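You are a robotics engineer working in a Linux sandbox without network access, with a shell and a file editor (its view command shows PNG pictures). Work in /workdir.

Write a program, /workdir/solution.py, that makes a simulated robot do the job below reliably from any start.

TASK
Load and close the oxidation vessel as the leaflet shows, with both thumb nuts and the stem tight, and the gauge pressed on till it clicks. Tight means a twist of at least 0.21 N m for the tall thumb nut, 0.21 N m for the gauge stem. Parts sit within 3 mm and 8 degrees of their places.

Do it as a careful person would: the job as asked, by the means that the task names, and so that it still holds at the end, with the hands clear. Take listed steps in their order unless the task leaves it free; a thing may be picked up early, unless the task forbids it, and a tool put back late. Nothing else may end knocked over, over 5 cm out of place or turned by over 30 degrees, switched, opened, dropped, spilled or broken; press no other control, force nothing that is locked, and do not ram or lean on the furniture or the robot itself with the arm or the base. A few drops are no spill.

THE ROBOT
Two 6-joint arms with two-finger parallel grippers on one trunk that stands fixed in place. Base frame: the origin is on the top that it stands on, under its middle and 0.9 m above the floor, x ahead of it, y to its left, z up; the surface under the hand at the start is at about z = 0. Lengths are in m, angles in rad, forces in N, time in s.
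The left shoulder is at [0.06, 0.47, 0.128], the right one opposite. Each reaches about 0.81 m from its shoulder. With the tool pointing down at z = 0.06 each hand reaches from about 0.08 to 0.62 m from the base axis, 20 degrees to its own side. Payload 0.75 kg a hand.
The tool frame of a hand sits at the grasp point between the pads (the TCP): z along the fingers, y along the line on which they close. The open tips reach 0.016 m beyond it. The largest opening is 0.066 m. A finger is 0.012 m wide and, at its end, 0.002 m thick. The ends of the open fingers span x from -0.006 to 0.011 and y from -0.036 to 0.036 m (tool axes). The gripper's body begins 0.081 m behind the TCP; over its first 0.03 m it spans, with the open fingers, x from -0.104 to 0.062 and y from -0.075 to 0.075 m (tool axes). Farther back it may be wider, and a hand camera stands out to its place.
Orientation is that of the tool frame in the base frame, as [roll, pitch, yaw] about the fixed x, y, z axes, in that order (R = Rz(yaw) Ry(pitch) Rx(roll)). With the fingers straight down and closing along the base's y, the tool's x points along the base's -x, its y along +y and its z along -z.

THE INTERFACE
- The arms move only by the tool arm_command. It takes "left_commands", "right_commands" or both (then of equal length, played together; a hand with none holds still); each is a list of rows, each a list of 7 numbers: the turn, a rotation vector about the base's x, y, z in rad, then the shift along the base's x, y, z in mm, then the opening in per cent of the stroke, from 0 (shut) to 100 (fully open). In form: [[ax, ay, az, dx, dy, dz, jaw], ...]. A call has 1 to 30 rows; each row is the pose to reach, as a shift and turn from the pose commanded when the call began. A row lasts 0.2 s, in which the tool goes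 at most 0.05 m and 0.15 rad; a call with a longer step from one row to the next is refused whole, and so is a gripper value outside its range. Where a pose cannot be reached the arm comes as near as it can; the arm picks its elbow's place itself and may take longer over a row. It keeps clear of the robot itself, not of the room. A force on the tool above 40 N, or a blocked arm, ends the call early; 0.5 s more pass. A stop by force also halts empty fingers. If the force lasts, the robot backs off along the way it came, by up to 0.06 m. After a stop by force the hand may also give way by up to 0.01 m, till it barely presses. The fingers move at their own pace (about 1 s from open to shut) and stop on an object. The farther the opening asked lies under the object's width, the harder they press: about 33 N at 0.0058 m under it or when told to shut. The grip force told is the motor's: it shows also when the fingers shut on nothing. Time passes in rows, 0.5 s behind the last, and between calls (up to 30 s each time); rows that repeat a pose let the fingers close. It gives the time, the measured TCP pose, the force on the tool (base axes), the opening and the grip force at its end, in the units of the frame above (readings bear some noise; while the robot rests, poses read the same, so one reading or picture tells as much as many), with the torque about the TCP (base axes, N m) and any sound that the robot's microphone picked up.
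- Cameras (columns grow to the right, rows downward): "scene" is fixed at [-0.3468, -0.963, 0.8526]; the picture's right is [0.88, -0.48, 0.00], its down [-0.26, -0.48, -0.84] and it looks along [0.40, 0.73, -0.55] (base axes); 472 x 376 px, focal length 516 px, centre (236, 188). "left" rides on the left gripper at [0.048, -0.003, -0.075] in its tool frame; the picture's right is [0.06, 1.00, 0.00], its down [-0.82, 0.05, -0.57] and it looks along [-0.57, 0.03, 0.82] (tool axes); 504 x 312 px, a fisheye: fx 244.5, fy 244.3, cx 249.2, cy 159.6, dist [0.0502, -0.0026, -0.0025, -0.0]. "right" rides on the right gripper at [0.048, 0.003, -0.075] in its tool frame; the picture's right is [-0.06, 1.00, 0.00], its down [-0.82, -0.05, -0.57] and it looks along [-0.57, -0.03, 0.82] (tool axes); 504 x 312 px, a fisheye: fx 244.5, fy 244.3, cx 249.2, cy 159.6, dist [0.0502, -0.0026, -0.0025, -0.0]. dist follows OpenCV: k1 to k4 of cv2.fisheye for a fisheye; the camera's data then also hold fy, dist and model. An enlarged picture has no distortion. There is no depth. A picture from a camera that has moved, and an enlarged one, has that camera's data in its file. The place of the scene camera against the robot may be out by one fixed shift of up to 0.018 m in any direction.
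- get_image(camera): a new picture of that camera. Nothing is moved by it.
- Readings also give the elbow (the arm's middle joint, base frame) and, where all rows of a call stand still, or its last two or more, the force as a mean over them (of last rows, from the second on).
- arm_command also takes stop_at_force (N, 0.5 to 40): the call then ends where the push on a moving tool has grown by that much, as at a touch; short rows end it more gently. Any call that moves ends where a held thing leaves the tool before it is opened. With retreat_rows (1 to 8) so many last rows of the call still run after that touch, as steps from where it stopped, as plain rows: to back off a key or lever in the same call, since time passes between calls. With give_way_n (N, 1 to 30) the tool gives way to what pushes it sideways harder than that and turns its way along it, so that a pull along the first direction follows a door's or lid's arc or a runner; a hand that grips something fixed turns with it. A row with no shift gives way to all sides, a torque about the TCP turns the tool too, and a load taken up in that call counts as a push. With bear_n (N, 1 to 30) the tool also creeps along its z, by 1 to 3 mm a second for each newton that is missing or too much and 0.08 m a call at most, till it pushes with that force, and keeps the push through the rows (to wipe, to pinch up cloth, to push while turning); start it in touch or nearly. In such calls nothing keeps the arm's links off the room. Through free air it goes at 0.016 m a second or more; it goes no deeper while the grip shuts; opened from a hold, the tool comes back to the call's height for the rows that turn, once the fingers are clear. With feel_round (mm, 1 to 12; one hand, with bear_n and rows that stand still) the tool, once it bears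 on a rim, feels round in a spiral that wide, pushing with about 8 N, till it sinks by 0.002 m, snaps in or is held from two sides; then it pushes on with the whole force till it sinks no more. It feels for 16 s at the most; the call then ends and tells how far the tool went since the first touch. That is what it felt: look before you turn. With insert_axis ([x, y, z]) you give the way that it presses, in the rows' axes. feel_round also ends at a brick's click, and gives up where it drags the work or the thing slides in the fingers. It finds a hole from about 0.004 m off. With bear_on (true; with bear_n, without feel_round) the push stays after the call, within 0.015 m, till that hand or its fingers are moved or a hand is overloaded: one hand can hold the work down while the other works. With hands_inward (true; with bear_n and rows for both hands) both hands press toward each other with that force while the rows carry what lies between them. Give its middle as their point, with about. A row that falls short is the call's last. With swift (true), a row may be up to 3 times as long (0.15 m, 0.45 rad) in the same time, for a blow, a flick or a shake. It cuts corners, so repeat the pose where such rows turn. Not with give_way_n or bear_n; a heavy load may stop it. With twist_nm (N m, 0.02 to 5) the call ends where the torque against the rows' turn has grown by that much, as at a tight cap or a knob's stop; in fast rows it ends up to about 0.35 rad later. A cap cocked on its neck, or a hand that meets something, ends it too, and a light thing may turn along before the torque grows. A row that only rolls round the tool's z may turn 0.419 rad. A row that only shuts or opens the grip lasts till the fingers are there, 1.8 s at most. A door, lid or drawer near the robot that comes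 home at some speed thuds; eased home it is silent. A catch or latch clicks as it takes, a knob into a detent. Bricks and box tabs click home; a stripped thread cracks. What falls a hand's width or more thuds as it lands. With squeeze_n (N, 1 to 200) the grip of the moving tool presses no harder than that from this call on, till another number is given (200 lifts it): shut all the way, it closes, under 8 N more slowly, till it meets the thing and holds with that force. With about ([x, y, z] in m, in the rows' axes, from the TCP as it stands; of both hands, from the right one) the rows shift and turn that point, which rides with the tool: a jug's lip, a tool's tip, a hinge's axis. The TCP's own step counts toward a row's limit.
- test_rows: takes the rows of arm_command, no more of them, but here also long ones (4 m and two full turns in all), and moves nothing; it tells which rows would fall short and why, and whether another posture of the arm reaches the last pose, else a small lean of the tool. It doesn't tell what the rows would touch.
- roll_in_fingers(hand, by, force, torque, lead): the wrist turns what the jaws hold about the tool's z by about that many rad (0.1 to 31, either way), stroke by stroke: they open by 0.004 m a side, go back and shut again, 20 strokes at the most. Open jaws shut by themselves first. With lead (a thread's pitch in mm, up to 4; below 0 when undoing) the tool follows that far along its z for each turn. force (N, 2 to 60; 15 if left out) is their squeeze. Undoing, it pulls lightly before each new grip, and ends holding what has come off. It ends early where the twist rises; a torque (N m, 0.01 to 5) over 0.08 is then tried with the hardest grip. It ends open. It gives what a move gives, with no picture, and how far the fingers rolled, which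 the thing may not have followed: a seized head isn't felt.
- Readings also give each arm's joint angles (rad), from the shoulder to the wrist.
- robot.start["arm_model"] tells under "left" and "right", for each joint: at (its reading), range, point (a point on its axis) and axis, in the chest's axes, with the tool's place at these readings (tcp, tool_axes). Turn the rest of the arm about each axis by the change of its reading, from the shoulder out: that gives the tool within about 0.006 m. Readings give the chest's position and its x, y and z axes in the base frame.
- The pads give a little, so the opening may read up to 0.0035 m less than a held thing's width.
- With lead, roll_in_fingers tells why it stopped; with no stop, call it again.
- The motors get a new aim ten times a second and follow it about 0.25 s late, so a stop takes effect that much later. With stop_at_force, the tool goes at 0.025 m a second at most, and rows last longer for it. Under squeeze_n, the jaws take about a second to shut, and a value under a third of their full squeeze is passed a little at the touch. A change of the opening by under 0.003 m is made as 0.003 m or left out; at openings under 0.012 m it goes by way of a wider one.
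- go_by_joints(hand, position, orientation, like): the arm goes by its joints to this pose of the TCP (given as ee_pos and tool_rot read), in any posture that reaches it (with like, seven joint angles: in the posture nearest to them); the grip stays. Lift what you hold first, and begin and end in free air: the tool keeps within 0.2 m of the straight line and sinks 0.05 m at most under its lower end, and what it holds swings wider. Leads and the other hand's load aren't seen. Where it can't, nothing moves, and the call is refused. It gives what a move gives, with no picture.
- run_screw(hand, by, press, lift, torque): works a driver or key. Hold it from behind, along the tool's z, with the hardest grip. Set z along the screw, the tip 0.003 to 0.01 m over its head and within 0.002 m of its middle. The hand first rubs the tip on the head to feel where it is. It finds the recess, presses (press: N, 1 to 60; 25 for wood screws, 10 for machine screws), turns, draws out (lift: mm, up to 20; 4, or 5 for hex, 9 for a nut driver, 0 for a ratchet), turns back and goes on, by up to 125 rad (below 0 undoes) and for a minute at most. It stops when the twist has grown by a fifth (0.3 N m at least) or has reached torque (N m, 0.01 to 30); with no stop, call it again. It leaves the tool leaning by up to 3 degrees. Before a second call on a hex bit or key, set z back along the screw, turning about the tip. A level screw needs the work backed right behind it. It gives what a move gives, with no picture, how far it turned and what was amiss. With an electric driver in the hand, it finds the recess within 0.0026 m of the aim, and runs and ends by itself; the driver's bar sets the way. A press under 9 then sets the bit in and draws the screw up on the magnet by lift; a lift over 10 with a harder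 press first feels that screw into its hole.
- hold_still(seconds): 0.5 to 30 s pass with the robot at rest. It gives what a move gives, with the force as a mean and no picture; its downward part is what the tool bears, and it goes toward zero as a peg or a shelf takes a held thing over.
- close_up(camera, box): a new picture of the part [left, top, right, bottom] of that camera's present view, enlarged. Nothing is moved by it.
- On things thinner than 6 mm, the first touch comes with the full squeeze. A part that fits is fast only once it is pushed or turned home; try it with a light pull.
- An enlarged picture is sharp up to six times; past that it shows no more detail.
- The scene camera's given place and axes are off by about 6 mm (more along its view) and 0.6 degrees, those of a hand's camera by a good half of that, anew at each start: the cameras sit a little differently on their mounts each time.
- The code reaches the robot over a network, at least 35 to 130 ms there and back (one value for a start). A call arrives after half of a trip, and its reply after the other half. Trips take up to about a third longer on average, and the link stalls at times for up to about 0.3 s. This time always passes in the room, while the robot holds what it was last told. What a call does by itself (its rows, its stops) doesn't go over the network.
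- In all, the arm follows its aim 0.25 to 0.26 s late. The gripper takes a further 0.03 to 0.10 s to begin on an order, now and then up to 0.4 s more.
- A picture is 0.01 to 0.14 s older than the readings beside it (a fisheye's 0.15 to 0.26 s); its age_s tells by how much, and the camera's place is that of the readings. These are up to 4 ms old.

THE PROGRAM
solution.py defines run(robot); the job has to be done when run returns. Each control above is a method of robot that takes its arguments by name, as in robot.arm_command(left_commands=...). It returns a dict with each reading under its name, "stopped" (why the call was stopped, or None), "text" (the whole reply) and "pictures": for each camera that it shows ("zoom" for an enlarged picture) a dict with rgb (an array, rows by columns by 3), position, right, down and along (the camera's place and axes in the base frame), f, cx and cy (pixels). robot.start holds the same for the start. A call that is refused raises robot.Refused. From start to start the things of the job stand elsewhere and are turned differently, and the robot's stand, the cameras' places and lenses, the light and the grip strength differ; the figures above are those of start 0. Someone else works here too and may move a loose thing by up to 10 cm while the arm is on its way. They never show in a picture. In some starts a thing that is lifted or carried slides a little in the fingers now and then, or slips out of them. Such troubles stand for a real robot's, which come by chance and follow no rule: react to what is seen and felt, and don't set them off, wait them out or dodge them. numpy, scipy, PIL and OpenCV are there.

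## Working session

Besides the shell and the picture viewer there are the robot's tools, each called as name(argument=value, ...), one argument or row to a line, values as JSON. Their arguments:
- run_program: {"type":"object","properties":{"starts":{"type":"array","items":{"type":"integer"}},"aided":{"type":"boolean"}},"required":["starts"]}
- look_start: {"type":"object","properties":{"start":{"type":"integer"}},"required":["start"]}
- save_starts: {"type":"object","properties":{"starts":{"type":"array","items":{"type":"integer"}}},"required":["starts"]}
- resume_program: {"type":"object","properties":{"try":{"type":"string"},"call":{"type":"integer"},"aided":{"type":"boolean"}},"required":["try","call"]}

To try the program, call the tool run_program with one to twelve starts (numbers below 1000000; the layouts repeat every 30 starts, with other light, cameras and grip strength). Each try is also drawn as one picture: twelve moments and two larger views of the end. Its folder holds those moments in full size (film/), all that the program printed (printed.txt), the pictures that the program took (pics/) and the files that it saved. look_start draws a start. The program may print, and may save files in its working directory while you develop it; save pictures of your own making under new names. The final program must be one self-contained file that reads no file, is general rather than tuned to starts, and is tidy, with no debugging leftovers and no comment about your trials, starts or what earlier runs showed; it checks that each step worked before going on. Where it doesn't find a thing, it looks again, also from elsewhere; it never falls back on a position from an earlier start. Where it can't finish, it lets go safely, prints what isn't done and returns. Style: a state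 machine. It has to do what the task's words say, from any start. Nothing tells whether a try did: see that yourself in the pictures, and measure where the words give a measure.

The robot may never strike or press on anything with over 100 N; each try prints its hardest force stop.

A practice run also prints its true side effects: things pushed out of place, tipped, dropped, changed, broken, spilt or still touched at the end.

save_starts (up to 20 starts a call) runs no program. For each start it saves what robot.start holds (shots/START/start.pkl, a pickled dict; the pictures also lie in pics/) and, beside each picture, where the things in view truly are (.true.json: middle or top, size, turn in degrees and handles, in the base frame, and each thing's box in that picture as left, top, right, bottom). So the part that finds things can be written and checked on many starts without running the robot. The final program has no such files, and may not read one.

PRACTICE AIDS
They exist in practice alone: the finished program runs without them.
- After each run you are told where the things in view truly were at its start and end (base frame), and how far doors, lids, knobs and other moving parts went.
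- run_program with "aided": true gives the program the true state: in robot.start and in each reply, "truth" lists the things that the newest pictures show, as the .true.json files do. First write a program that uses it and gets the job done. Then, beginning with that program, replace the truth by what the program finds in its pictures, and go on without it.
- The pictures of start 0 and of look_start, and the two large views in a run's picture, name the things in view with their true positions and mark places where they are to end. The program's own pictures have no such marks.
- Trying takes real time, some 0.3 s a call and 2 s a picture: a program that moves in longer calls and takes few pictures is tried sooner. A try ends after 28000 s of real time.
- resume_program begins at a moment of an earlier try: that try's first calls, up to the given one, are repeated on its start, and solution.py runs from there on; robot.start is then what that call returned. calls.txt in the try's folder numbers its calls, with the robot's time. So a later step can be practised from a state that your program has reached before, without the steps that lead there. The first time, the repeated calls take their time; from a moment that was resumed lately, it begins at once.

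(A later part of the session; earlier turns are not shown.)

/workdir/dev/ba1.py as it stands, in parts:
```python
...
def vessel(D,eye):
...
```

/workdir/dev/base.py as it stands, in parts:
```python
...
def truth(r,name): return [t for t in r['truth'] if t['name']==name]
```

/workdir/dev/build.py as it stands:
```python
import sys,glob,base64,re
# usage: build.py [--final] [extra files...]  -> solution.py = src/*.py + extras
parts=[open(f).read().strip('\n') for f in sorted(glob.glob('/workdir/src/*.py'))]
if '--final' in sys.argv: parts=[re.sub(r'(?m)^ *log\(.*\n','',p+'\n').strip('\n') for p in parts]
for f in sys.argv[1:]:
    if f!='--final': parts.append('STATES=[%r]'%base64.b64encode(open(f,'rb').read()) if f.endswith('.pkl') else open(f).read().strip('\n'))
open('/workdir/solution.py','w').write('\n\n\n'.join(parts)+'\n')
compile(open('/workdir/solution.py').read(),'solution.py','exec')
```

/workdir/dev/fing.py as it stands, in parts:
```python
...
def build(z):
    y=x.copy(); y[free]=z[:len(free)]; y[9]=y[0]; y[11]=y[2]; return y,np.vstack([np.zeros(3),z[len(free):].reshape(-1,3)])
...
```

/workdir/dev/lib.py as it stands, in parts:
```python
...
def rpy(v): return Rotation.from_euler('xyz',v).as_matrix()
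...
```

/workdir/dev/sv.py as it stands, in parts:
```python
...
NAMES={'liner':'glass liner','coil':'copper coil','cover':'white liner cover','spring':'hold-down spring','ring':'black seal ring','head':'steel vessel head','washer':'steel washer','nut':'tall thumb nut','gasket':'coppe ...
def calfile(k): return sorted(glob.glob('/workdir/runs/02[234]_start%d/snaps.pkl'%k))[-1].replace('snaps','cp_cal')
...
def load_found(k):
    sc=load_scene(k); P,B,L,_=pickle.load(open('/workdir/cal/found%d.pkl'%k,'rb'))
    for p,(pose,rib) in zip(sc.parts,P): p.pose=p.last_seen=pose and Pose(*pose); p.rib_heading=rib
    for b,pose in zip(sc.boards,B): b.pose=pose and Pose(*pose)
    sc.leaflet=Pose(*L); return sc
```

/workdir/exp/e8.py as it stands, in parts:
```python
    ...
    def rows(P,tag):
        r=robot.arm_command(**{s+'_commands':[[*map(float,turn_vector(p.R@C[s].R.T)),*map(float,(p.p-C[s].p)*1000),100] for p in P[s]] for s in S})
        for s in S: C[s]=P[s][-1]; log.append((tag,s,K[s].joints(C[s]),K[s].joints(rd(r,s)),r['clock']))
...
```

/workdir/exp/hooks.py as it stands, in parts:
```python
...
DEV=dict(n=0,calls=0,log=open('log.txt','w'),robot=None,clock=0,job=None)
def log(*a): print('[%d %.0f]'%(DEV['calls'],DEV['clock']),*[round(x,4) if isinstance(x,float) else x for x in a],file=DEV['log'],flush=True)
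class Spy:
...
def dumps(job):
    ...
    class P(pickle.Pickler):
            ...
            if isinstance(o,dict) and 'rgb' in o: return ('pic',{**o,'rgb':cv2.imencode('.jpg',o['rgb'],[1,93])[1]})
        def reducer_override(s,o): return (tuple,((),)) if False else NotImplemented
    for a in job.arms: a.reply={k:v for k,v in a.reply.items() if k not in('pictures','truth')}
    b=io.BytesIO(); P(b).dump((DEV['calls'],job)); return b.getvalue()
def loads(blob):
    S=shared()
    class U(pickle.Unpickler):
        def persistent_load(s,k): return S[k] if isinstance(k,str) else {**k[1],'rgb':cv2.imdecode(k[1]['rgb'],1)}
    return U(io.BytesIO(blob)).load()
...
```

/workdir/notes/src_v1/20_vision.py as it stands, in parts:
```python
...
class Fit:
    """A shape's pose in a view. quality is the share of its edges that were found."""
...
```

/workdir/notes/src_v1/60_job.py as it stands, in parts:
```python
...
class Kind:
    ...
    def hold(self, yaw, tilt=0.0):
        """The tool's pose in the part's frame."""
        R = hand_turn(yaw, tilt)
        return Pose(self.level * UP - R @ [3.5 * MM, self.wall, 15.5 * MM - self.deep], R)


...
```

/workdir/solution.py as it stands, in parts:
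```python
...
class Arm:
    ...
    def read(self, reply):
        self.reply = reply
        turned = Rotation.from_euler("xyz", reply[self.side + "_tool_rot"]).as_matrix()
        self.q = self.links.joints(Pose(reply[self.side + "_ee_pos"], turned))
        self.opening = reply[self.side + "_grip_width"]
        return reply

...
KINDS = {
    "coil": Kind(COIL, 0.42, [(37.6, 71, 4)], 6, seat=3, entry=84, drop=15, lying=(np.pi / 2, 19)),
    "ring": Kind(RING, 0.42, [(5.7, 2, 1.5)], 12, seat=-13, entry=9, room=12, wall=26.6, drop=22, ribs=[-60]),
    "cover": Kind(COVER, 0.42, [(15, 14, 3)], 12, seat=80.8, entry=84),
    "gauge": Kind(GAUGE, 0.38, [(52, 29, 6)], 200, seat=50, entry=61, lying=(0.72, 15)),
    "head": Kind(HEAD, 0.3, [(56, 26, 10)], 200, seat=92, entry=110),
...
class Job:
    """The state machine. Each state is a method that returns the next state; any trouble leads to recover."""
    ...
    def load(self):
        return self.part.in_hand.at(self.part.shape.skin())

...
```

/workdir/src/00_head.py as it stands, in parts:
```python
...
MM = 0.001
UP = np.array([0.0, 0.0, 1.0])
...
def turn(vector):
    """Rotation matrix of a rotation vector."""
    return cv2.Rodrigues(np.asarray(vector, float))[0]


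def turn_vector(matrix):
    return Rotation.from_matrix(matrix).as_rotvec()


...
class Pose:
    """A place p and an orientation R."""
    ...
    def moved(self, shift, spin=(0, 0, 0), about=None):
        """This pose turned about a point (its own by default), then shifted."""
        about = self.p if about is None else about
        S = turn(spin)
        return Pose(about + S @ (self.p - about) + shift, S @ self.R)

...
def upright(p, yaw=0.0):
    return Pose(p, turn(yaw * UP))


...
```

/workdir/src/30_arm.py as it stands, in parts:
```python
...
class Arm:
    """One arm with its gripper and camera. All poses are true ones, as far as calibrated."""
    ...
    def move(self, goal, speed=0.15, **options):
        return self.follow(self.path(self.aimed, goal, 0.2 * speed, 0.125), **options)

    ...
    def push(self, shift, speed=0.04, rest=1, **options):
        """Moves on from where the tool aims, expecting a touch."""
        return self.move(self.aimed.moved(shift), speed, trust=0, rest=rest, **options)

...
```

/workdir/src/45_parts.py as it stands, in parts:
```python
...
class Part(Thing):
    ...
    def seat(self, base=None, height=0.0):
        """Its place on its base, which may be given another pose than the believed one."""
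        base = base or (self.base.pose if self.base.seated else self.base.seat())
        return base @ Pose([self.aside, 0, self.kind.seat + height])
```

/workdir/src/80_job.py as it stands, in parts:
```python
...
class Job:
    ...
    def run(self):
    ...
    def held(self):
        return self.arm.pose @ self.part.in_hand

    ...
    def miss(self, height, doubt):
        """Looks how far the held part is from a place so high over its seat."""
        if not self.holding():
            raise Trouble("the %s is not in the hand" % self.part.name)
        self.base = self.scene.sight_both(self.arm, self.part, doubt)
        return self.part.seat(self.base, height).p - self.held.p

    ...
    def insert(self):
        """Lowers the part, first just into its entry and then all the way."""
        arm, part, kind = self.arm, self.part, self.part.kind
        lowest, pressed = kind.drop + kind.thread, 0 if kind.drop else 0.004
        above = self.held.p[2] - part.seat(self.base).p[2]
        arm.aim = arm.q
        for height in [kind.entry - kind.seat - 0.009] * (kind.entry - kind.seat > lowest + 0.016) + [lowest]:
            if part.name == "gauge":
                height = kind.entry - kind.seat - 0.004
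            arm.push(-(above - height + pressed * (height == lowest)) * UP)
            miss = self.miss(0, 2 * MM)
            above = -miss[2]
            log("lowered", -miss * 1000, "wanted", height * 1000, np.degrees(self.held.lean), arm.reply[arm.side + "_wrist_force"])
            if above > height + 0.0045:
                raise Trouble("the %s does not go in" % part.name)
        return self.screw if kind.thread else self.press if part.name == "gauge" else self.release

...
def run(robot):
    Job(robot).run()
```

run_program(
  starts=[30,33,37],
  aided=true,
)

```text
start 30: the program ran to its end; ended at 35 s after 26 calls; force stops 0; side effects: none; picture: runs/025_start30/film.png
truly, at the start (base frame, m): glass liner middle [0.368, -0.113, 0.042], turned 10.0 degrees; copper coil middle [0.3, 0.113, 0.037], turned -103.0 degrees; white liner cover middle [0.444, 0.242, 0.009], turned -85.0 degrees; hold-down spring middle [0.163, 0.303, 0.008], turned -74.0 degrees; black seal ring middle [0.081, 0.216, 0.018], turned -89.0 degrees; steel vessel head middle [0.276, -0.347, 0.025], turned 48.0 degrees; steel washer middle [0.082, 0.146, 0.017], turned -89.0 degrees; steel washer middle [0.083, 0.096, 0.017], turned -89.0 degrees; copper gasket middle [0.108, -0.165, 0.017], turned -82.0 degrees; tall thumb nut middle [0.08, -0.042, 0.016], turned 87.0 degrees; tall thumb nut middle [0.328, -0.041, 0.012], turned -37.0 degrees; gauge stem middle [0.327, -0.196, 0.012], turned -126.0 degrees; pressure gauge middle [0.215, -0.136, 0.02], turned 123.0 degrees; leaflet middle [0.55, -0.172, 0.133], turned -99.0 degrees; rib board middle [0.082, 0.156, 0.008], turned -89.0 degrees; peg board middle [0.106, -0.153, 0.011], turned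 -82.0 degrees
truly, at the end (base frame, m): glass liner middle [0.368, -0.113, 0.042], turned 10.0 degrees; copper coil middle [0.3, 0.113, 0.037], turned -103.0 degrees; white liner cover middle [0.444, 0.242, 0.009], turned -85.0 degrees; hold-down spring middle [0.163, 0.303, 0.008], turned -74.0 degrees; black seal ring middle [0.081, 0.216, 0.018], turned -89.0 degrees; steel vessel head middle [0.276, -0.347, 0.025], turned 48.0 degrees; steel washer middle [0.082, 0.146, 0.017], turned -89.0 degrees; steel washer middle [0.083, 0.096, 0.017], turned -89.0 degrees; copper gasket middle [0.108, -0.165, 0.017], turned -82.0 degrees; tall thumb nut middle [0.08, -0.042, 0.016], turned 87.0 degrees; tall thumb nut middle [0.328, -0.041, 0.012], turned -37.0 degrees; gauge stem middle [0.327, -0.196, 0.012], turned -126.0 degrees; pressure gauge middle [0.215, -0.136, 0.02], turned 123.0 degrees; leaflet middle [0.55, -0.172, 0.133], turned -99.0 degrees
[ERROR:0@57.382] global loadsave.cpp:1669 imencodeWithMetadata imencode(): can't encode data: OpenCV(4.12.0) /io/opencv/modules/imgcodecs/src/grfmt_base.cpp:215: error: (-10:Unknown error code -10) Raw image encoder error: Maximum supported image dimension is 65500 pixels in function 'throwOnError'

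   ~~~~~^^^^^^
  File "solution.py", line 1794, in dumps
    b=io.BytesIO(); P(b).dump((DEV['calls'],job)); return b.getvalue()
                    ~~~~~~~~~^^^^^^^^^^^^^^^^^^^^
  File "solution.py", line 1791, in persistent_id
    if isinstance(o,dict) and 'rgb' in o: return ('pic',{**o,'rgb':cv2.imencode('.jpg',o['rgb'],[1,93])[1]})
                                                                   ~~~~~~~~~~~~^^^^^^^^^^^^^^^^^^^^^^^^
cv2.error: OpenCV(4.12.0) /io/opencv/modules/imgcodecs/src/loadsave.cpp:1596: error: (-215:Assertion failed) !_img.empty() in function 'imencodeWithMetadata'

start 33: the program ran to its end; ended at 35 s after 26 calls; force stops 0; side effects: none; picture: runs/025_start33/film.png
truly, at the start (base frame, m): glass liner middle [0.413, 0.06, 0.042], turned 66.0 degrees; copper coil middle [0.4, 0.187, 0.037], turned -177.0 degrees; white liner cover middle [0.325, 0.331, 0.009], turned -154.0 degrees; hold-down spring middle [0.531, 0.032, 0.008], turned -159.0 degrees; black seal ring middle [0.17, 0.19, 0.018], turned -76.0 degrees; steel vessel head middle [0.417, -0.286, 0.025], turned 1.0 degrees; steel washer middle [0.188, 0.122, 0.017], turned -76.0 degrees; steel washer middle [0.2, 0.073, 0.017], turned -76.0 degrees; copper gasket middle [0.204, -0.163, 0.017], turned -122.0 degrees; tall thumb nut middle [0.428, -0.204, 0.012], turned 27.0 degrees; tall thumb nut middle [0.461, -0.094, 0.014], turned -47.0 degrees; gauge stem middle [0.361, -0.167, 0.012], turned -104.0 degrees; pressure gauge middle [0.098, -0.218, 0.02], turned 24.0 degrees; rib board middle [0.185, 0.131, 0.008], turned -76.0 degrees; peg board middle [0.21, -0.153, 0.011], turned -122.0 degrees; leaflet middle [0.625, -0.236, 0.133],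 turned -93.0 degrees
truly, at the end (base frame, m): glass liner middle [0.413, 0.06, 0.042], turned 66.0 degrees; copper coil middle [0.4, 0.187, 0.037], turned -177.0 degrees; white liner cover middle [0.325, 0.331, 0.009], turned -154.0 degrees; hold-down spring middle [0.531, 0.032, 0.008], turned -159.0 degrees; black seal ring middle [0.17, 0.19, 0.018], turned -76.0 degrees; steel vessel head middle [0.417, -0.286, 0.025], turned 1.0 degrees; steel washer middle [0.188, 0.122, 0.017], turned -76.0 degrees; steel washer middle [0.2, 0.073, 0.017], turned -76.0 degrees; copper gasket middle [0.204, -0.163, 0.017], turned -122.0 degrees; tall thumb nut middle [0.428, -0.204, 0.012], turned 27.0 degrees; tall thumb nut middle [0.461, -0.094, 0.014], turned -47.0 degrees; gauge stem middle [0.361, -0.167, 0.012], turned -104.0 degrees; pressure gauge middle [0.098, -0.218, 0.02], turned 24.0 degrees; leaflet middle [0.625, -0.236, 0.133], turned -93.0 degrees; peg board middle [0.21, -0.153, 0.011], turned -122.0 degrees; computer mouse middle [0.08, 0.628, 0.019], turned -95.0 degrees
[ERROR:0@60.063] global loadsave.cpp:1669 imencodeWithMetadata imencode(): can't encode data: OpenCV(4.12.0) /io/opencv/modules/imgcodecs/src/grfmt_base.cpp:215: error: (-10:Unknown error code -10) Raw image encoder error: Maximum supported image dimension is 65500 pixels in function 'throwOnError'

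   ~~~~~^^^^^^
  File "solution.py", line 1794, in dumps
    b=io.BytesIO(); P(b).dump((DEV['calls'],job)); return b.getvalue()
                    ~~~~~~~~~^^^^^^^^^^^^^^^^^^^^
  File "solution.py", line 1791, in persistent_id
    if isinstance(o,dict) and 'rgb' in o: return ('pic',{**o,'rgb':cv2.imencode('.jpg',o['rgb'],[1,93])[1]})
                                                                   ~~~~~~~~~~~~^^^^^^^^^^^^^^^^^^^^^^^^
cv2.error: OpenCV(4.12.0) /io/opencv/modules/imgcodecs/src/loadsave.cpp:1596: error: (-215:Assertion failed) !_img.empty() in function 'imencodeWithMetadata'

start 37: the program ran to its end; ended at 37 s after 26 calls; force stops 0; side effects: none; picture: runs/025_start37/film.png
truly, at the start (base frame, m): glass liner middle [0.54, 0.223, 0.042], turned -28.0 degrees; copper coil middle [0.346, 0.366, 0.037], turned 0.0 degrees; white liner cover middle [0.367, 0.28, 0.009], turned -92.0 degrees; hold-down spring middle [0.339, 0.194, 0.008], turned 78.0 degrees; black seal ring middle [0.191, 0.32, 0.018], turned -71.0 degrees; steel vessel head middle [0.336, -0.196, 0.025], turned 101.0 degrees; steel washer middle [0.213, 0.254, 0.017], turned -71.0 degrees; steel washer middle [0.23, 0.207, 0.017], turned -71.0 degrees; copper gasket middle [0.136, -0.121, 0.017], turned -113.0 degrees; tall thumb nut middle [0.356, -0.042, 0.012], turned -143.0 degrees; tall thumb nut middle [0.229, 0.085, 0.014], turned 153.0 degrees; gauge stem middle [0.415, 0.091, 0.012], turned -91.0 degrees; pressure gauge middle [0.066, -0.222, 0.02], turned 68.0 degrees; peg board middle [0.141, -0.11, 0.011], turned -113.0 degrees; rib board middle [0.21, 0.264, 0.008], turned -71.0 degrees; leaflet middle [0.664, -0.066, 0.133], turned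 -92.0 degrees
truly, at the end (base frame, m): glass liner middle [0.54, 0.223, 0.042], turned -28.0 degrees; copper coil middle [0.346, 0.366, 0.037], turned 0.0 degrees; white liner cover middle [0.367, 0.28, 0.009], turned -92.0 degrees; hold-down spring middle [0.339, 0.194, 0.008], turned 78.0 degrees; black seal ring middle [0.191, 0.32, 0.018], turned -71.0 degrees; steel vessel head middle [0.336, -0.196, 0.025], turned 101.0 degrees; steel washer middle [0.213, 0.254, 0.017], turned -71.0 degrees; steel washer middle [0.23, 0.207, 0.017], turned -71.0 degrees; copper gasket middle [0.136, -0.121, 0.017], turned -113.0 degrees; tall thumb nut middle [0.356, -0.042, 0.012], turned -143.0 degrees; tall thumb nut middle [0.229, 0.085, 0.014], turned 153.0 degrees; gauge stem middle [0.415, 0.091, 0.012], turned -91.0 degrees; pressure gauge middle [0.066, -0.222, 0.02], turned 68.0 degrees; leaflet middle [0.664, -0.066, 0.133], turned -92.0 degrees; rib board middle [0.21, 0.264, 0.008], turned -71.0 degrees
[ERROR:0@60.472] global loadsave.cpp:1669 imencodeWithMetadata imencode(): can't encode data: OpenCV(4.12.0) /io/opencv/modules/imgcodecs/src/grfmt_base.cpp:215: error: (-10:Unknown error code -10) Raw image encoder error: Maximum supported image dimension is 65500 pixels in function 'throwOnError'

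   ~~~~~^^^^^^
  File "solution.py", line 1794, in dumps
    b=io.BytesIO(); P(b).dump((DEV['calls'],job)); return b.getvalue()
                    ~~~~~~~~~^^^^^^^^^^^^^^^^^^^^
  File "solution.py", line 1791, in persistent_id
    if isinstance(o,dict) and 'rgb' in o: return ('pic',{**o,'rgb':cv2.imencode('.jpg',o['rgb'],[1,93])[1]})
                                                                   ~~~~~~~~~~~~^^^^^^^^^^^^^^^^^^^^^^^^
cv2.error: OpenCV(4.12.0) /io/opencv/modules/imgcodecs/src/loadsave.cpp:1596: error: (-215:Assertion failed) !_img.empty() in function 'imencodeWithMetadata'
```

```bash
cd /workdir; python3 - <<'EOF'
f='exp/hooks.py'; s=open(f).read()
s=s.replace("return ('pic',{**o,'rgb':cv2.imencode('.jpg',o['rgb'],[1,93])[1]})","return ('pic',{k:v for k,v in o.items() if k!='rgb'},cv2.imencode('.jpg',o['rgb'],[1,93])[1])")
s=s.replace("cv2.imdecode(k[1]['rgb'],1)","cv2.imdecode(k[2],1)").replace("        def reducer_override(s,o): return (tuple,((),)) if False else NotImplemented\n","")
open(f,'w').write(s)
EOF
python3 dev/build.py exp/hooks.py; cat > /tmp/t3.py <<'EOF'
import os,pickle; os.chdir('/tmp'); exec(open('/workdir/solution.py').read())
S=pickle.load(open('/workdir/shots/0/start.pkl','rb'))
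class R: 
    start=S
    class Refused(Exception): pass
DEV['robot']=r=Spy(R); job=Job(r); job.shots=[(job.arms[0],(S['pictures']['left'],1,2))]; job.state=job.plan
b=dumps(job); c,j=loads(b); print(len(b),j.state,j.scene.parts[0].kind is KINDS['liner'],j.arms[0].robot is r)
EOF
python3 /tmp/t3.py
```

```text
45041 <bound method Job.plan of <__main__.Job object at 0x7f576accbd90>> True True
```

run_program(
  starts=[30,33,37],
  aided=true,
)

```text
start 30: the program ran to its end; ended at 156 s after 69 calls; force stops 0; side effects: ox jar is still touched; picture: runs/026_start30/film.png
truly, at the start (base frame, m): glass liner middle [0.368, -0.113, 0.042], turned 10.0 degrees; copper coil middle [0.3, 0.113, 0.037], turned -103.0 degrees; white liner cover middle [0.444, 0.242, 0.009], turned -85.0 degrees; hold-down spring middle [0.163, 0.303, 0.008], turned -74.0 degrees; black seal ring middle [0.081, 0.216, 0.018], turned -89.0 degrees; steel vessel head middle [0.276, -0.347, 0.025], turned 48.0 degrees; steel washer middle [0.082, 0.146, 0.017], turned -89.0 degrees; steel washer middle [0.083, 0.096, 0.017], turned -89.0 degrees; copper gasket middle [0.108, -0.165, 0.017], turned -82.0 degrees; tall thumb nut middle [0.08, -0.042, 0.016], turned 87.0 degrees; tall thumb nut middle [0.328, -0.041, 0.012], turned -37.0 degrees; gauge stem middle [0.327, -0.196, 0.012], turned -126.0 degrees; pressure gauge middle [0.215, -0.136, 0.02], turned 123.0 degrees; leaflet middle [0.55, -0.172, 0.133], turned -99.0 degrees; rib board middle [0.082, 0.156, 0.008], turned -89.0 degrees; peg board middle [0.106, -0.153, 0.011], turned -82.0 degrees
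truly, at the end (base frame, m): glass liner middle [0.239, -0.03, 0.132], turned 100.0 degrees; copper coil middle [0.3, 0.113, 0.037], turned -103.0 degrees; white liner cover middle [0.444, 0.242, 0.009], turned -85.0 degrees; hold-down spring middle [0.163, 0.303, 0.008], turned -74.0 degrees; black seal ring middle [0.081, 0.216, 0.018], turned -89.0 degrees; steel vessel head middle [0.276, -0.347, 0.025], turned 48.0 degrees; steel washer middle [0.082, 0.146, 0.017], turned -89.0 degrees; steel washer middle [0.083, 0.096, 0.017], turned -89.0 degrees; copper gasket middle [0.108, -0.165, 0.017], turned -82.0 degrees; tall thumb nut middle [0.08, -0.042, 0.016], turned 87.0 degrees; tall thumb nut middle [0.328, -0.041, 0.012], turned -37.0 degrees; gauge stem middle [0.327, -0.196, 0.012], turned -126.0 degrees; pressure gauge middle [0.215, -0.136, 0.02], turned 123.0 degrees; peg board middle [0.106, -0.153, 0.011], turned -82.0 degrees; rib board middle [0.082, 0.156, 0.008], turned -89.0 degrees; leaflet middle [0.55, -0.172, 0.133], turned -99.0 degrees
ent call last):
  File "solution.py", line 1826, in run
    try: job.run()
         ~~~~~~~^^
  File "solution.py", line 1411, in run
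    self.state = self.state()
                 ~~~~~~~~~~^^
  File "solution.py", line 1813, in watched
    try: nxt=state(self)
             ~~~~~^^^^^^
  File "solution.py", line 1641, in insert
    for height in [kind.entry - kind.seat - 0.009] * (kind.entry - kind.seat > lowest + 0.016) + [lowest]:
                  ~~~~~~~~~~~~~~~~~~~~~~~~~~~~~~~~~^~~~~~~~~~~~~~~~~~~~~~~~~~~~~~~~~~~~~~~~~~~
TypeError: can't multiply sequence by non-int of type 'numpy.bool'

start 33: the program ran to its end; ended at 173 s after 79 calls; force stops 0; side effects: ox jar is still touched; picture: runs/026_start33/film.png
truly, at the start (base frame, m): glass liner middle [0.413, 0.06, 0.042], turned 66.0 degrees; copper coil middle [0.4, 0.187, 0.037], turned -177.0 degrees; white liner cover middle [0.325, 0.331, 0.009], turned -154.0 degrees; hold-down spring middle [0.531, 0.032, 0.008], turned -159.0 degrees; black seal ring middle [0.17, 0.19, 0.018], turned -76.0 degrees; steel vessel head middle [0.417, -0.286, 0.025], turned 1.0 degrees; steel washer middle [0.188, 0.122, 0.017], turned -76.0 degrees; steel washer middle [0.2, 0.073, 0.017], turned -76.0 degrees; copper gasket middle [0.204, -0.163, 0.017], turned -122.0 degrees; tall thumb nut middle [0.428, -0.204, 0.012], turned 27.0 degrees; tall thumb nut middle [0.461, -0.094, 0.014], turned -47.0 degrees; gauge stem middle [0.361, -0.167, 0.012], turned -104.0 degrees; pressure gauge middle [0.098, -0.218, 0.02], turned 24.0 degrees; rib board middle [0.185, 0.131, 0.008], turned -76.0 degrees; peg board middle [0.21, -0.153, 0.011], turned -122.0 degrees; leaflet middle [0.625, -0.236, 0.133], turned -93.0 degrees
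truly, at the end (base frame, m): glass liner middle [0.34, -0.029, 0.135], turned 82.0 degrees; copper coil middle [0.4, 0.187, 0.037], turned -177.0 degrees; white liner cover middle [0.325, 0.331, 0.009], turned -154.0 degrees; hold-down spring middle [0.531, 0.032, 0.008], turned -159.0 degrees; black seal ring middle [0.17, 0.19, 0.018], turned -76.0 degrees; steel vessel head middle [0.417, -0.286, 0.025], turned 1.0 degrees; steel washer middle [0.188, 0.122, 0.017], turned -76.0 degrees; steel washer middle [0.2, 0.073, 0.017], turned -76.0 degrees; copper gasket middle [0.204, -0.163, 0.017], turned -122.0 degrees; tall thumb nut middle [0.428, -0.204, 0.012], turned 27.0 degrees; tall thumb nut middle [0.461, -0.094, 0.014], turned -47.0 degrees; gauge stem middle [0.361, -0.167, 0.012], turned -104.0 degrees; pressure gauge middle [0.098, -0.218, 0.02], turned 24.0 degrees; peg board middle [0.21, -0.153, 0.011], turned -122.0 degrees; rib board middle [0.185, 0.131, 0.008], turned -76.0 degrees; steel ball pot middle [0.357, -0.652, 0.016], turned -78.0 degrees
ent call last):
  File "solution.py", line 1826, in run
    try: job.run()
         ~~~~~~~^^
  File "solution.py", line 1411, in run
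    self.state = self.state()
                 ~~~~~~~~~~^^
  File "solution.py", line 1813, in watched
    try: nxt=state(self)
             ~~~~~^^^^^^
  File "solution.py", line 1641, in insert
    for height in [kind.entry - kind.seat - 0.009] * (kind.entry - kind.seat > lowest + 0.016) + [lowest]:
                  ~~~~~~~~~~~~~~~~~~~~~~~~~~~~~~~~~^~~~~~~~~~~~~~~~~~~~~~~~~~~~~~~~~~~~~~~~~~~
TypeError: can't multiply sequence by non-int of type 'numpy.bool'

start 37: the program ran to its end; ended at 203 s after 87 calls; force stops 0; side effects: ox jar is still touched; picture: runs/026_start37/film.png
truly, at the start (base frame, m): glass liner middle [0.54, 0.223, 0.042], turned -28.0 degrees; copper coil middle [0.346, 0.366, 0.037], turned 0.0 degrees; white liner cover middle [0.367, 0.28, 0.009], turned -92.0 degrees; hold-down spring middle [0.339, 0.194, 0.008], turned 78.0 degrees; black seal ring middle [0.191, 0.32, 0.018], turned -71.0 degrees; steel vessel head middle [0.336, -0.196, 0.025], turned 101.0 degrees; steel washer middle [0.213, 0.254, 0.017], turned -71.0 degrees; steel washer middle [0.23, 0.207, 0.017], turned -71.0 degrees; copper gasket middle [0.136, -0.121, 0.017], turned -113.0 degrees; tall thumb nut middle [0.356, -0.042, 0.012], turned -143.0 degrees; tall thumb nut middle [0.229, 0.085, 0.014], turned 153.0 degrees; gauge stem middle [0.415, 0.091, 0.012], turned -91.0 degrees; pressure gauge middle [0.066, -0.222, 0.02], turned 68.0 degrees; peg board middle [0.141, -0.11, 0.011], turned -113.0 degrees; rib board middle [0.21, 0.264, 0.008], turned -71.0 degrees; leaflet middle [0.664, -0.066, 0.133], turned -92.0 degrees
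truly, at the end (base frame, m): glass liner middle [0.339, 0.071, 0.135], turned 63.0 degrees; copper coil middle [0.346, 0.366, 0.037], turned 0.0 degrees; white liner cover middle [0.367, 0.28, 0.009], turned -92.0 degrees; hold-down spring middle [0.339, 0.194, 0.008], turned 78.0 degrees; black seal ring middle [0.191, 0.32, 0.018], turned -71.0 degrees; steel vessel head middle [0.336, -0.196, 0.025], turned 101.0 degrees; steel washer middle [0.213, 0.254, 0.017], turned -71.0 degrees; steel washer middle [0.23, 0.207, 0.017], turned -71.0 degrees; copper gasket middle [0.136, -0.121, 0.017], turned -113.0 degrees; tall thumb nut middle [0.356, -0.042, 0.012], turned -143.0 degrees; tall thumb nut middle [0.229, 0.085, 0.014], turned 153.0 degrees; gauge stem middle [0.415, 0.091, 0.012], turned -91.0 degrees; pressure gauge middle [0.066, -0.222, 0.02], turned 68.0 degrees; rib board middle [0.21, 0.264, 0.008], turned -71.0 degrees; peg board middle [0.141, -0.11, 0.011], turned -113.0 degrees; steel ball pot middle [0.357, -0.552, 0.016], turned -78.0 degrees
ent call last):
  File "solution.py", line 1826, in run
    try: job.run()
         ~~~~~~~^^
  File "solution.py", line 1411, in run
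    self.state = self.state()
                 ~~~~~~~~~~^^
  File "solution.py", line 1813, in watched
    try: nxt=state(self)
             ~~~~~^^^^^^
  File "solution.py", line 1641, in insert
    for height in [kind.entry - kind.seat - 0.009] * (kind.entry - kind.seat > lowest + 0.016) + [lowest]:
                  ~~~~~~~~~~~~~~~~~~~~~~~~~~~~~~~~~^~~~~~~~~~~~~~~~~~~~~~~~~~~~~~~~~~~~~~~~~~~
TypeError: can't multiply sequence by non-int of type 'numpy.bool'
```

```bash
cd /workdir; python3 - <<'EOF'
f='src/80_job.py'; s=open(f).read()
old=s[s.index('        lowest, pressed = kind.drop'):s.index('            miss = self.miss(0, 2 * MM)')]
new='''        entry, lowest = kind.entry - kind.seat, kind.drop + kind.thread
        heights = [entry - 0.004] if part.name == "gauge" else [entry - 0.009, lowest] if entry > lowest + 0.016 else [lowest]
        above = self.held.p[2] - part.seat(self.base).p[2]
        arm.aim = arm.q
        for height in heights:
            arm.push(-(above - height + (0.004 if height == kind.thread else 0)) * UP)
'''
s=s.replace(old,new); open(f,'w').write(s)
EOF
cat > dev/mock.py <<'EOF'
# whole state machine with ideal kinematics and stubbed vision: finds Python errors and planning dead ends
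exec(open('/workdir/dev/sv.py').read())
import traceback
class Mock:
    class Refused(Exception): pass
    def __init__(s,S): s.start=S; s.r={k:v for k,v in S.items()}; s.r.update(stopped=None,text=''); s.t=0; s.calls=0; s.pics=0
    def pose(s,side): return Pose(s.r[side+'_ee_pos'],rpy(s.r[side+'_tool_rot']))
    def arm_command(s,left_commands=None,right_commands=None,**o):
        side='left' if left_commands else 'right'; rows=np.array(left_commands or right_commands); assert 1<=len(rows)<=30,len(rows)
        prev=np.zeros(7); P=s.pose(side)
        for row in rows:
            d=turn_vector(turn(row[:3])@turn(prev[:3]).T); roll=np.linalg.norm(np.cross(d,P.axis))<.01 and not row[3:6].any()
            assert np.linalg.norm(row[3:6]-prev[3:6])<=50 and np.linalg.norm(d)<=(.419 if roll else .15),(row,prev); prev=row
        P=P.moved(rows[-1,3:6]*MM,rows[-1,:3]); s.t+=.65+.2*len(rows); s.calls+=1
        s.r=dict(s.r,stopped=None,text='click'); s.r[side+'_ee_pos']=P.p; s.r[side+'_tool_rot']=Rotation.from_matrix(P.R).as_euler('xyz')
        s.r[side+'_grip_width']=rows[-1,6]*.00066 if rows[-1,6] else s.job.move.hold.width
        return s.r
    def roll_in_fingers(s,hand,**k): s.t+=20; s.r[hand+'_grip_width']=.04; return dict(s.r,stopped='the twist at the wrist rose to the torque asked for')
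    def close_up(s,camera,box):
        a=s.job.arms[camera=='right']; C=s.pose(camera)@a.told_mount; s.pics+=1; s.t+=.3
        return dict(pictures=dict(zoom=dict(rgb=np.zeros((504,504,3),np.uint8),position=C.p,right=C.R[:,0],down=C.R[:,1],along=C.R[:,2],f=600,cx=252,cy=252)))
def fit(view,shape,guesses,*a,**k): return Fit(guesses[0],.8,300)
PLAY=PLAY*0; Arm.order=lambda s,q:q
for k in (range(int(sys.argv[1]),30,int(sys.argv[2])) if len(sys.argv)==3 else map(int,sys.argv[2:])):
    sc=load_found(k); t0=time.time(); r=Mock(pickle.load(open(calfile(k),'rb'))[1]); job=r.job=Job(r)
    S=job.scene; S.leaflet=sc.leaflet; S.vessel.pose=upright(sc.vessel.pose.p,np.pi/2)
    for a,b in zip(S.parts+S.boards,sc.parts+sc.boards): a.pose=a.last_seen=b.pose; a.rib_heading=getattr(b,'rib_heading',None)
    S.parts[5].pose=upright(S.parts[5].pose.p,np.radians(sc.truth[NAMES['head']][0]['yaw']))
    S.locate=lambda parts,*a,**k:[setattr(p,'pose',p.last_seen) for p in parts]
    job.state=job.choose; print('==',k,end=' ')
    try: job.run()
    except Exception: traceback.print_exc(limit=-3,file=sys.stdout)
    print('   sim %.0f s, %d moves, %d pics, cpu %.0f'%(r.t,r.calls,r.pics,time.time()-t0),flush=True)
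EOF
export OMP_NUM_THREADS=1 OPENBLAS_NUM_THREADS=1; python3 dev/mock.py - 0 7 2>&1 | tail -30
```

```text
== 0 The vessel is loaded and closed.
   sim 858 s, 343 moves, 142 pics, cpu 48
== 7 set_down: there is no clear way for the left arm
The vessel is loaded and closed.
   sim 871 s, 354 moves, 147 pics, cpu 41
```

```bash
cd /workdir
python3 dev/build.py exp/hooks.py; export OMP_NUM_THREADS=1 OPENBLAS_NUM_THREADS=1; nohup nice python3 dev/mock.py 0 1 > /tmp/mock.txt 2>&1 &
```

```text
(no output)
```

run_program(
  starts=[30,33,37,48],
  aided=true,
)

```text
start 30: the program ran to its end; ended at 437 s after 237 calls; force stops 0; side effects: none; picture: runs/027_start30/film.png
truly, at the start (base frame, m): glass liner middle [0.368, -0.113, 0.042], turned 10.0 degrees; copper coil middle [0.3, 0.113, 0.037], turned -103.0 degrees; white liner cover middle [0.444, 0.242, 0.009], turned -85.0 degrees; hold-down spring middle [0.163, 0.303, 0.008], turned -74.0 degrees; black seal ring middle [0.081, 0.216, 0.018], turned -89.0 degrees; steel vessel head middle [0.276, -0.347, 0.025], turned 48.0 degrees; steel washer middle [0.082, 0.146, 0.017], turned -89.0 degrees; steel washer middle [0.083, 0.096, 0.017], turned -89.0 degrees; copper gasket middle [0.108, -0.165, 0.017], turned -82.0 degrees; tall thumb nut middle [0.08, -0.042, 0.016], turned 87.0 degrees; tall thumb nut middle [0.328, -0.041, 0.012], turned -37.0 degrees; gauge stem middle [0.327, -0.196, 0.012], turned -126.0 degrees; pressure gauge middle [0.215, -0.136, 0.02], turned 123.0 degrees; leaflet middle [0.55, -0.172, 0.133], turned -99.0 degrees; rib board middle [0.082, 0.156, 0.008], turned -89.0 degrees; peg board middle [0.106, -0.153, 0.011], turned -82.0 degrees
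truly, at the end (base frame, m): glass liner middle [0.24, -0.03, 0.062], turned 103.0 degrees; copper coil middle [0.239, -0.031, 0.061], turned -54.0 degrees; white liner cover middle [0.24, -0.03, 0.11], turned 66.0 degrees; hold-down spring middle [0.16, 0.303, 0.008], turned -72.0 degrees; black seal ring middle [0.081, 0.216, 0.018], turned -89.0 degrees; steel vessel head middle [0.276, -0.347, 0.025], turned 48.0 degrees; steel washer middle [0.082, 0.146, 0.017], turned -89.0 degrees; steel washer middle [0.083, 0.096, 0.017], turned -89.0 degrees; copper gasket middle [0.108, -0.165, 0.017], turned -82.0 degrees; tall thumb nut middle [0.08, -0.042, 0.016], turned 87.0 degrees; tall thumb nut middle [0.328, -0.041, 0.012], turned -37.0 degrees; gauge stem middle [0.327, -0.196, 0.012], turned -126.0 degrees; pressure gauge middle [0.215, -0.136, 0.02], turned 123.0 degrees; steel ball pot middle [0.257, -0.652, 0.016], turned -78.0 degrees; black ball cup middle [0.15, -0.65, 0.006], turned -90.0 degrees
insert: the coil does not go in
lift: the fingers have missed the spring
lift: the fingers have missed the spring
lift: the fingers have missed the spring
lift: the fingers have missed the spring
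lift: the fingers have missed the spring
lift: the fingers have missed the spring
lift: the fingers have missed the spring
lift: the fingers have missed the spring
Not done: spring, ring, head, washer, washer, nut, nut, gasket, stem, gauge

start 33: the program ran to its end; ended at 1214 s after 679 calls; force stops 0; side effects: none; picture: runs/027_start33/film.png
truly, at the start (base frame, m): glass liner middle [0.413, 0.06, 0.042], turned 66.0 degrees; copper coil middle [0.4, 0.187, 0.037], turned -177.0 degrees; white liner cover middle [0.325, 0.331, 0.009], turned -154.0 degrees; hold-down spring middle [0.531, 0.032, 0.008], turned -159.0 degrees; black seal ring middle [0.17, 0.19, 0.018], turned -76.0 degrees; steel vessel head middle [0.417, -0.286, 0.025], turned 1.0 degrees; steel washer middle [0.188, 0.122, 0.017], turned -76.0 degrees; steel washer middle [0.2, 0.073, 0.017], turned -76.0 degrees; copper gasket middle [0.204, -0.163, 0.017], turned -122.0 degrees; tall thumb nut middle [0.428, -0.204, 0.012], turned 27.0 degrees; tall thumb nut middle [0.461, -0.094, 0.014], turned -47.0 degrees; gauge stem middle [0.361, -0.167, 0.012], turned -104.0 degrees; pressure gauge middle [0.098, -0.218, 0.02], turned 24.0 degrees; rib board middle [0.185, 0.131, 0.008], turned -76.0 degrees; peg board middle [0.21, -0.153, 0.011], turned -122.0 degrees; leaflet middle [0.625, -0.236, 0.133], turned -93.0 degrees
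truly, at the end (base frame, m): glass liner middle [0.34, -0.03, 0.062], turned 82.0 degrees; copper coil middle [0.34, -0.029, 0.061], turned 122.0 degrees; white liner cover middle [0.34, -0.03, 0.11], turned 70.0 degrees; hold-down spring middle [0.34, -0.03, 0.118], turned -14.0 degrees; black seal ring middle [0.341, -0.03, 0.09], turned 110.0 degrees; steel vessel head middle [0.341, -0.03, 0.117], turned 90.0 degrees; steel washer middle [0.34, 0.031, 0.101], turned -18.0 degrees; steel washer middle [0.34, -0.092, 0.101], turned -162.0 degrees; copper gasket middle [0.204, -0.163, 0.017], turned -122.0 degrees; tall thumb nut middle [0.34, 0.032, 0.122], turned 71.0 degrees; tall thumb nut middle [0.34, -0.092, 0.122], turned -35.0 degrees; gauge stem middle [0.361, -0.167, 0.012], turned -104.0 degrees; pressure gauge middle [0.098, -0.218, 0.02], turned 24.0 degrees; steel ball pot middle [0.357, -0.652, 0.016], turned -78.0 degrees; black ball cup middle [0.25, -0.65, 0.006], turned -90.0 degrees; bronze thrust disc middle [0.25, -0.75, 0.005], turned -90.0 degrees
carry: the left arm was stopped: stopped in row 7 (left hand): the held thing left the tool; the commanded pose is now the measured one
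tighten: the nut does not come tight
lift: the nut is not in the hand
find: the nut is not to be seen
find: the nut is not to be seen
find: the nut is not to be seen
find: the nut is not to be seen
find: the nut is not to be seen
find: the nut is not to be seen
Not done: nut, nut, gasket, stem, gauge

start 37: the program ran to its end; ended at 449 s after 236 calls; force stops 2, the hardest at 40 N; side effects: ox lid is still touched; picture: runs/027_start37/film.png
truly, at the start (base frame, m): glass liner middle [0.54, 0.223, 0.042], turned -28.0 degrees; copper coil middle [0.346, 0.366, 0.037], turned 0.0 degrees; white liner cover middle [0.367, 0.28, 0.009], turned -92.0 degrees; hold-down spring middle [0.339, 0.194, 0.008], turned 78.0 degrees; black seal ring middle [0.191, 0.32, 0.018], turned -71.0 degrees; steel vessel head middle [0.336, -0.196, 0.025], turned 101.0 degrees; steel washer middle [0.213, 0.254, 0.017], turned -71.0 degrees; steel washer middle [0.23, 0.207, 0.017], turned -71.0 degrees; copper gasket middle [0.136, -0.121, 0.017], turned -113.0 degrees; tall thumb nut middle [0.356, -0.042, 0.012], turned -143.0 degrees; tall thumb nut middle [0.229, 0.085, 0.014], turned 153.0 degrees; gauge stem middle [0.415, 0.091, 0.012], turned -91.0 degrees; pressure gauge middle [0.066, -0.222, 0.02], turned 68.0 degrees; peg board middle [0.141, -0.11, 0.011], turned -113.0 degrees; rib board middle [0.21, 0.264, 0.008], turned -71.0 degrees; leaflet middle [0.664, -0.066, 0.133], turned -92.0 degrees
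truly, at the end (base frame, m): glass liner middle [0.34, 0.069, 0.062], turned 61.0 degrees; copper coil middle [0.34, 0.068, 0.061], turned -172.0 degrees; white liner cover middle [0.34, 0.069, 0.11], turned 85.0 degrees; hold-down spring middle [0.34, 0.069, 0.118], turned -145.0 degrees; black seal ring middle [0.34, 0.07, 0.105], turned 96.0 degrees; steel vessel head middle [0.299, 0.468, 0.331], turned -71.0 degrees; steel washer middle [0.213, 0.254, 0.017], turned -71.0 degrees; steel washer middle [0.23, 0.207, 0.017], turned -71.0 degrees; copper gasket middle [0.136, -0.121, 0.017], turned -113.0 degrees; tall thumb nut middle [0.388, -0.047, 0.014], turned -23.0 degrees; tall thumb nut middle [0.229, 0.085, 0.014], turned 153.0 degrees; gauge stem middle [0.415, 0.091, 0.012], turned -91.0 degrees; pressure gauge middle [0.066, -0.222, 0.02], turned 68.0 degrees; steel ball pot middle [0.357, -0.552, 0.016], turned -78.0 degrees; black ball cup middle [0.25, -0.55, 0.006], turned -90.0 degrees; bronze thrust disc middle [0.25, -0.65, 0.005], turned -90.0 degrees
set_down: the right arm was stopped: stopped in row 5 (right hand): the held thing left the tool; the commanded pose is now the measured one
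reach: the head is not where it was
carry: the left arm was stopped: stopped in row 6 (left hand): the force on the tool passed its limit at 40 N (the readings are from after the stop); the commanded pose is now the measured one
carry: the left arm was stopped: stopped in row 4 (left hand): the force on the tool passed its limit at 40 N (the readings are from after the stop); the commanded pose is now the measured one
align: the vessel is not seen under the head
align: the vessel is not seen under the head
align: the vessel is not seen under the head
align: the vessel is not seen under the head
Not done: head, washer, washer, nut, nut, gasket, stem, gauge

start 48: the program ran to its end; ended at 1375 s after 621 calls; force stops 0; side effects: none; picture: runs/027_start48/film.png
truly, at the start (base frame, m): glass liner middle [0.323, 0.198, 0.042], turned 58.0 degrees; copper coil middle [0.375, 0.352, 0.037], turned -168.0 degrees; white liner cover middle [0.398, 0.161, 0.009], turned -2.0 degrees; hold-down spring middle [0.186, 0.163, 0.008], turned -103.0 degrees; black seal ring middle [0.22, 0.446, 0.018], turned -101.0 degrees; steel vessel head middle [0.353, -0.063, 0.025], turned -39.0 degrees; steel washer middle [0.207, 0.377, 0.017], turned -101.0 degrees; steel washer middle [0.198, 0.328, 0.017], turned -101.0 degrees; copper gasket middle [0.205, -0.055, 0.017], turned -86.0 degrees; tall thumb nut middle [0.293, -0.108, 0.012], turned -149.0 degrees; tall thumb nut middle [0.392, 0.051, 0.012], turned -11.0 degrees; gauge stem middle [0.086, 0.059, 0.012], turned 117.0 degrees; pressure gauge middle [0.154, -0.246, 0.02], turned 84.0 degrees; peg board middle [0.204, -0.043, 0.011], turned -86.0 degrees; rib board middle [0.209,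 0.387, 0.008], turned -101.0 degrees; leaflet middle [0.6, 0.039, 0.133], turned -83.0 degrees
truly, at the end (base frame, m): glass liner middle [0.29, 0.119, 0.062], turned -137.0 degrees; copper coil middle [0.29, 0.119, 0.061], turned 11.0 degrees; white liner cover middle [0.29, 0.12, 0.11], turned 177.0 degrees; hold-down spring middle [0.29, 0.12, 0.118], turned -2.0 degrees; black seal ring middle [0.29, 0.119, 0.09], turned 96.0 degrees; steel vessel head middle [0.29, 0.12, 0.117], turned -90.0 degrees; steel washer middle [0.29, 0.058, 0.101], turned 170.0 degrees; steel washer middle [0.29, 0.182, 0.101], turned -10.0 degrees; copper gasket middle [0.291, 0.12, 0.133], turned 28.0 degrees; tall thumb nut middle [0.29, 0.182, 0.122], turned 165.0 degrees; tall thumb nut middle [0.29, 0.058, 0.122], turned -130.0 degrees; gauge stem middle [0.29, 0.12, 0.164], turned -52.0 degrees; pressure gauge middle [0.154, -0.246, 0.02], turned 84.0 degrees; leaflet middle [0.6, 0.039, 0.133], turned -83.0 degrees; rib board middle [0.209, 0.387, 0.008], turned -101.0 degrees; peg board middle [0.204, -0.043, 0.011], turned -86.0 degrees
carry: there is no clear way for the left arm
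carry: there is no clear way for the left arm
lift: the spring is not in the hand
lift: the fingers have missed the spring
tighten: the stem does not come tight
lift: the stem is not in the hand
plan: no arm can take the stem to its place
Traceback (most recent call last):
  File "solution.py", line 1825, in run
    try: job.run()
         ~~~~~~~^^
  File "solution.py", line 1411, in run
    self.state = self.state()
                 ~~~~~~~~~~^^
  File "solution.py", line 1812, in watched
    try: nxt=state(self)
             ~~~~~^^^^^^
  File "solution.py", line 1728, in recover
    arm.open_to(self.move.hold.opening, squeeze_n=200)
                ^^^^^^^^^^^^^^^^^^^^^^
AttributeError: 'NoneType' object has no attribute 'opening'
```

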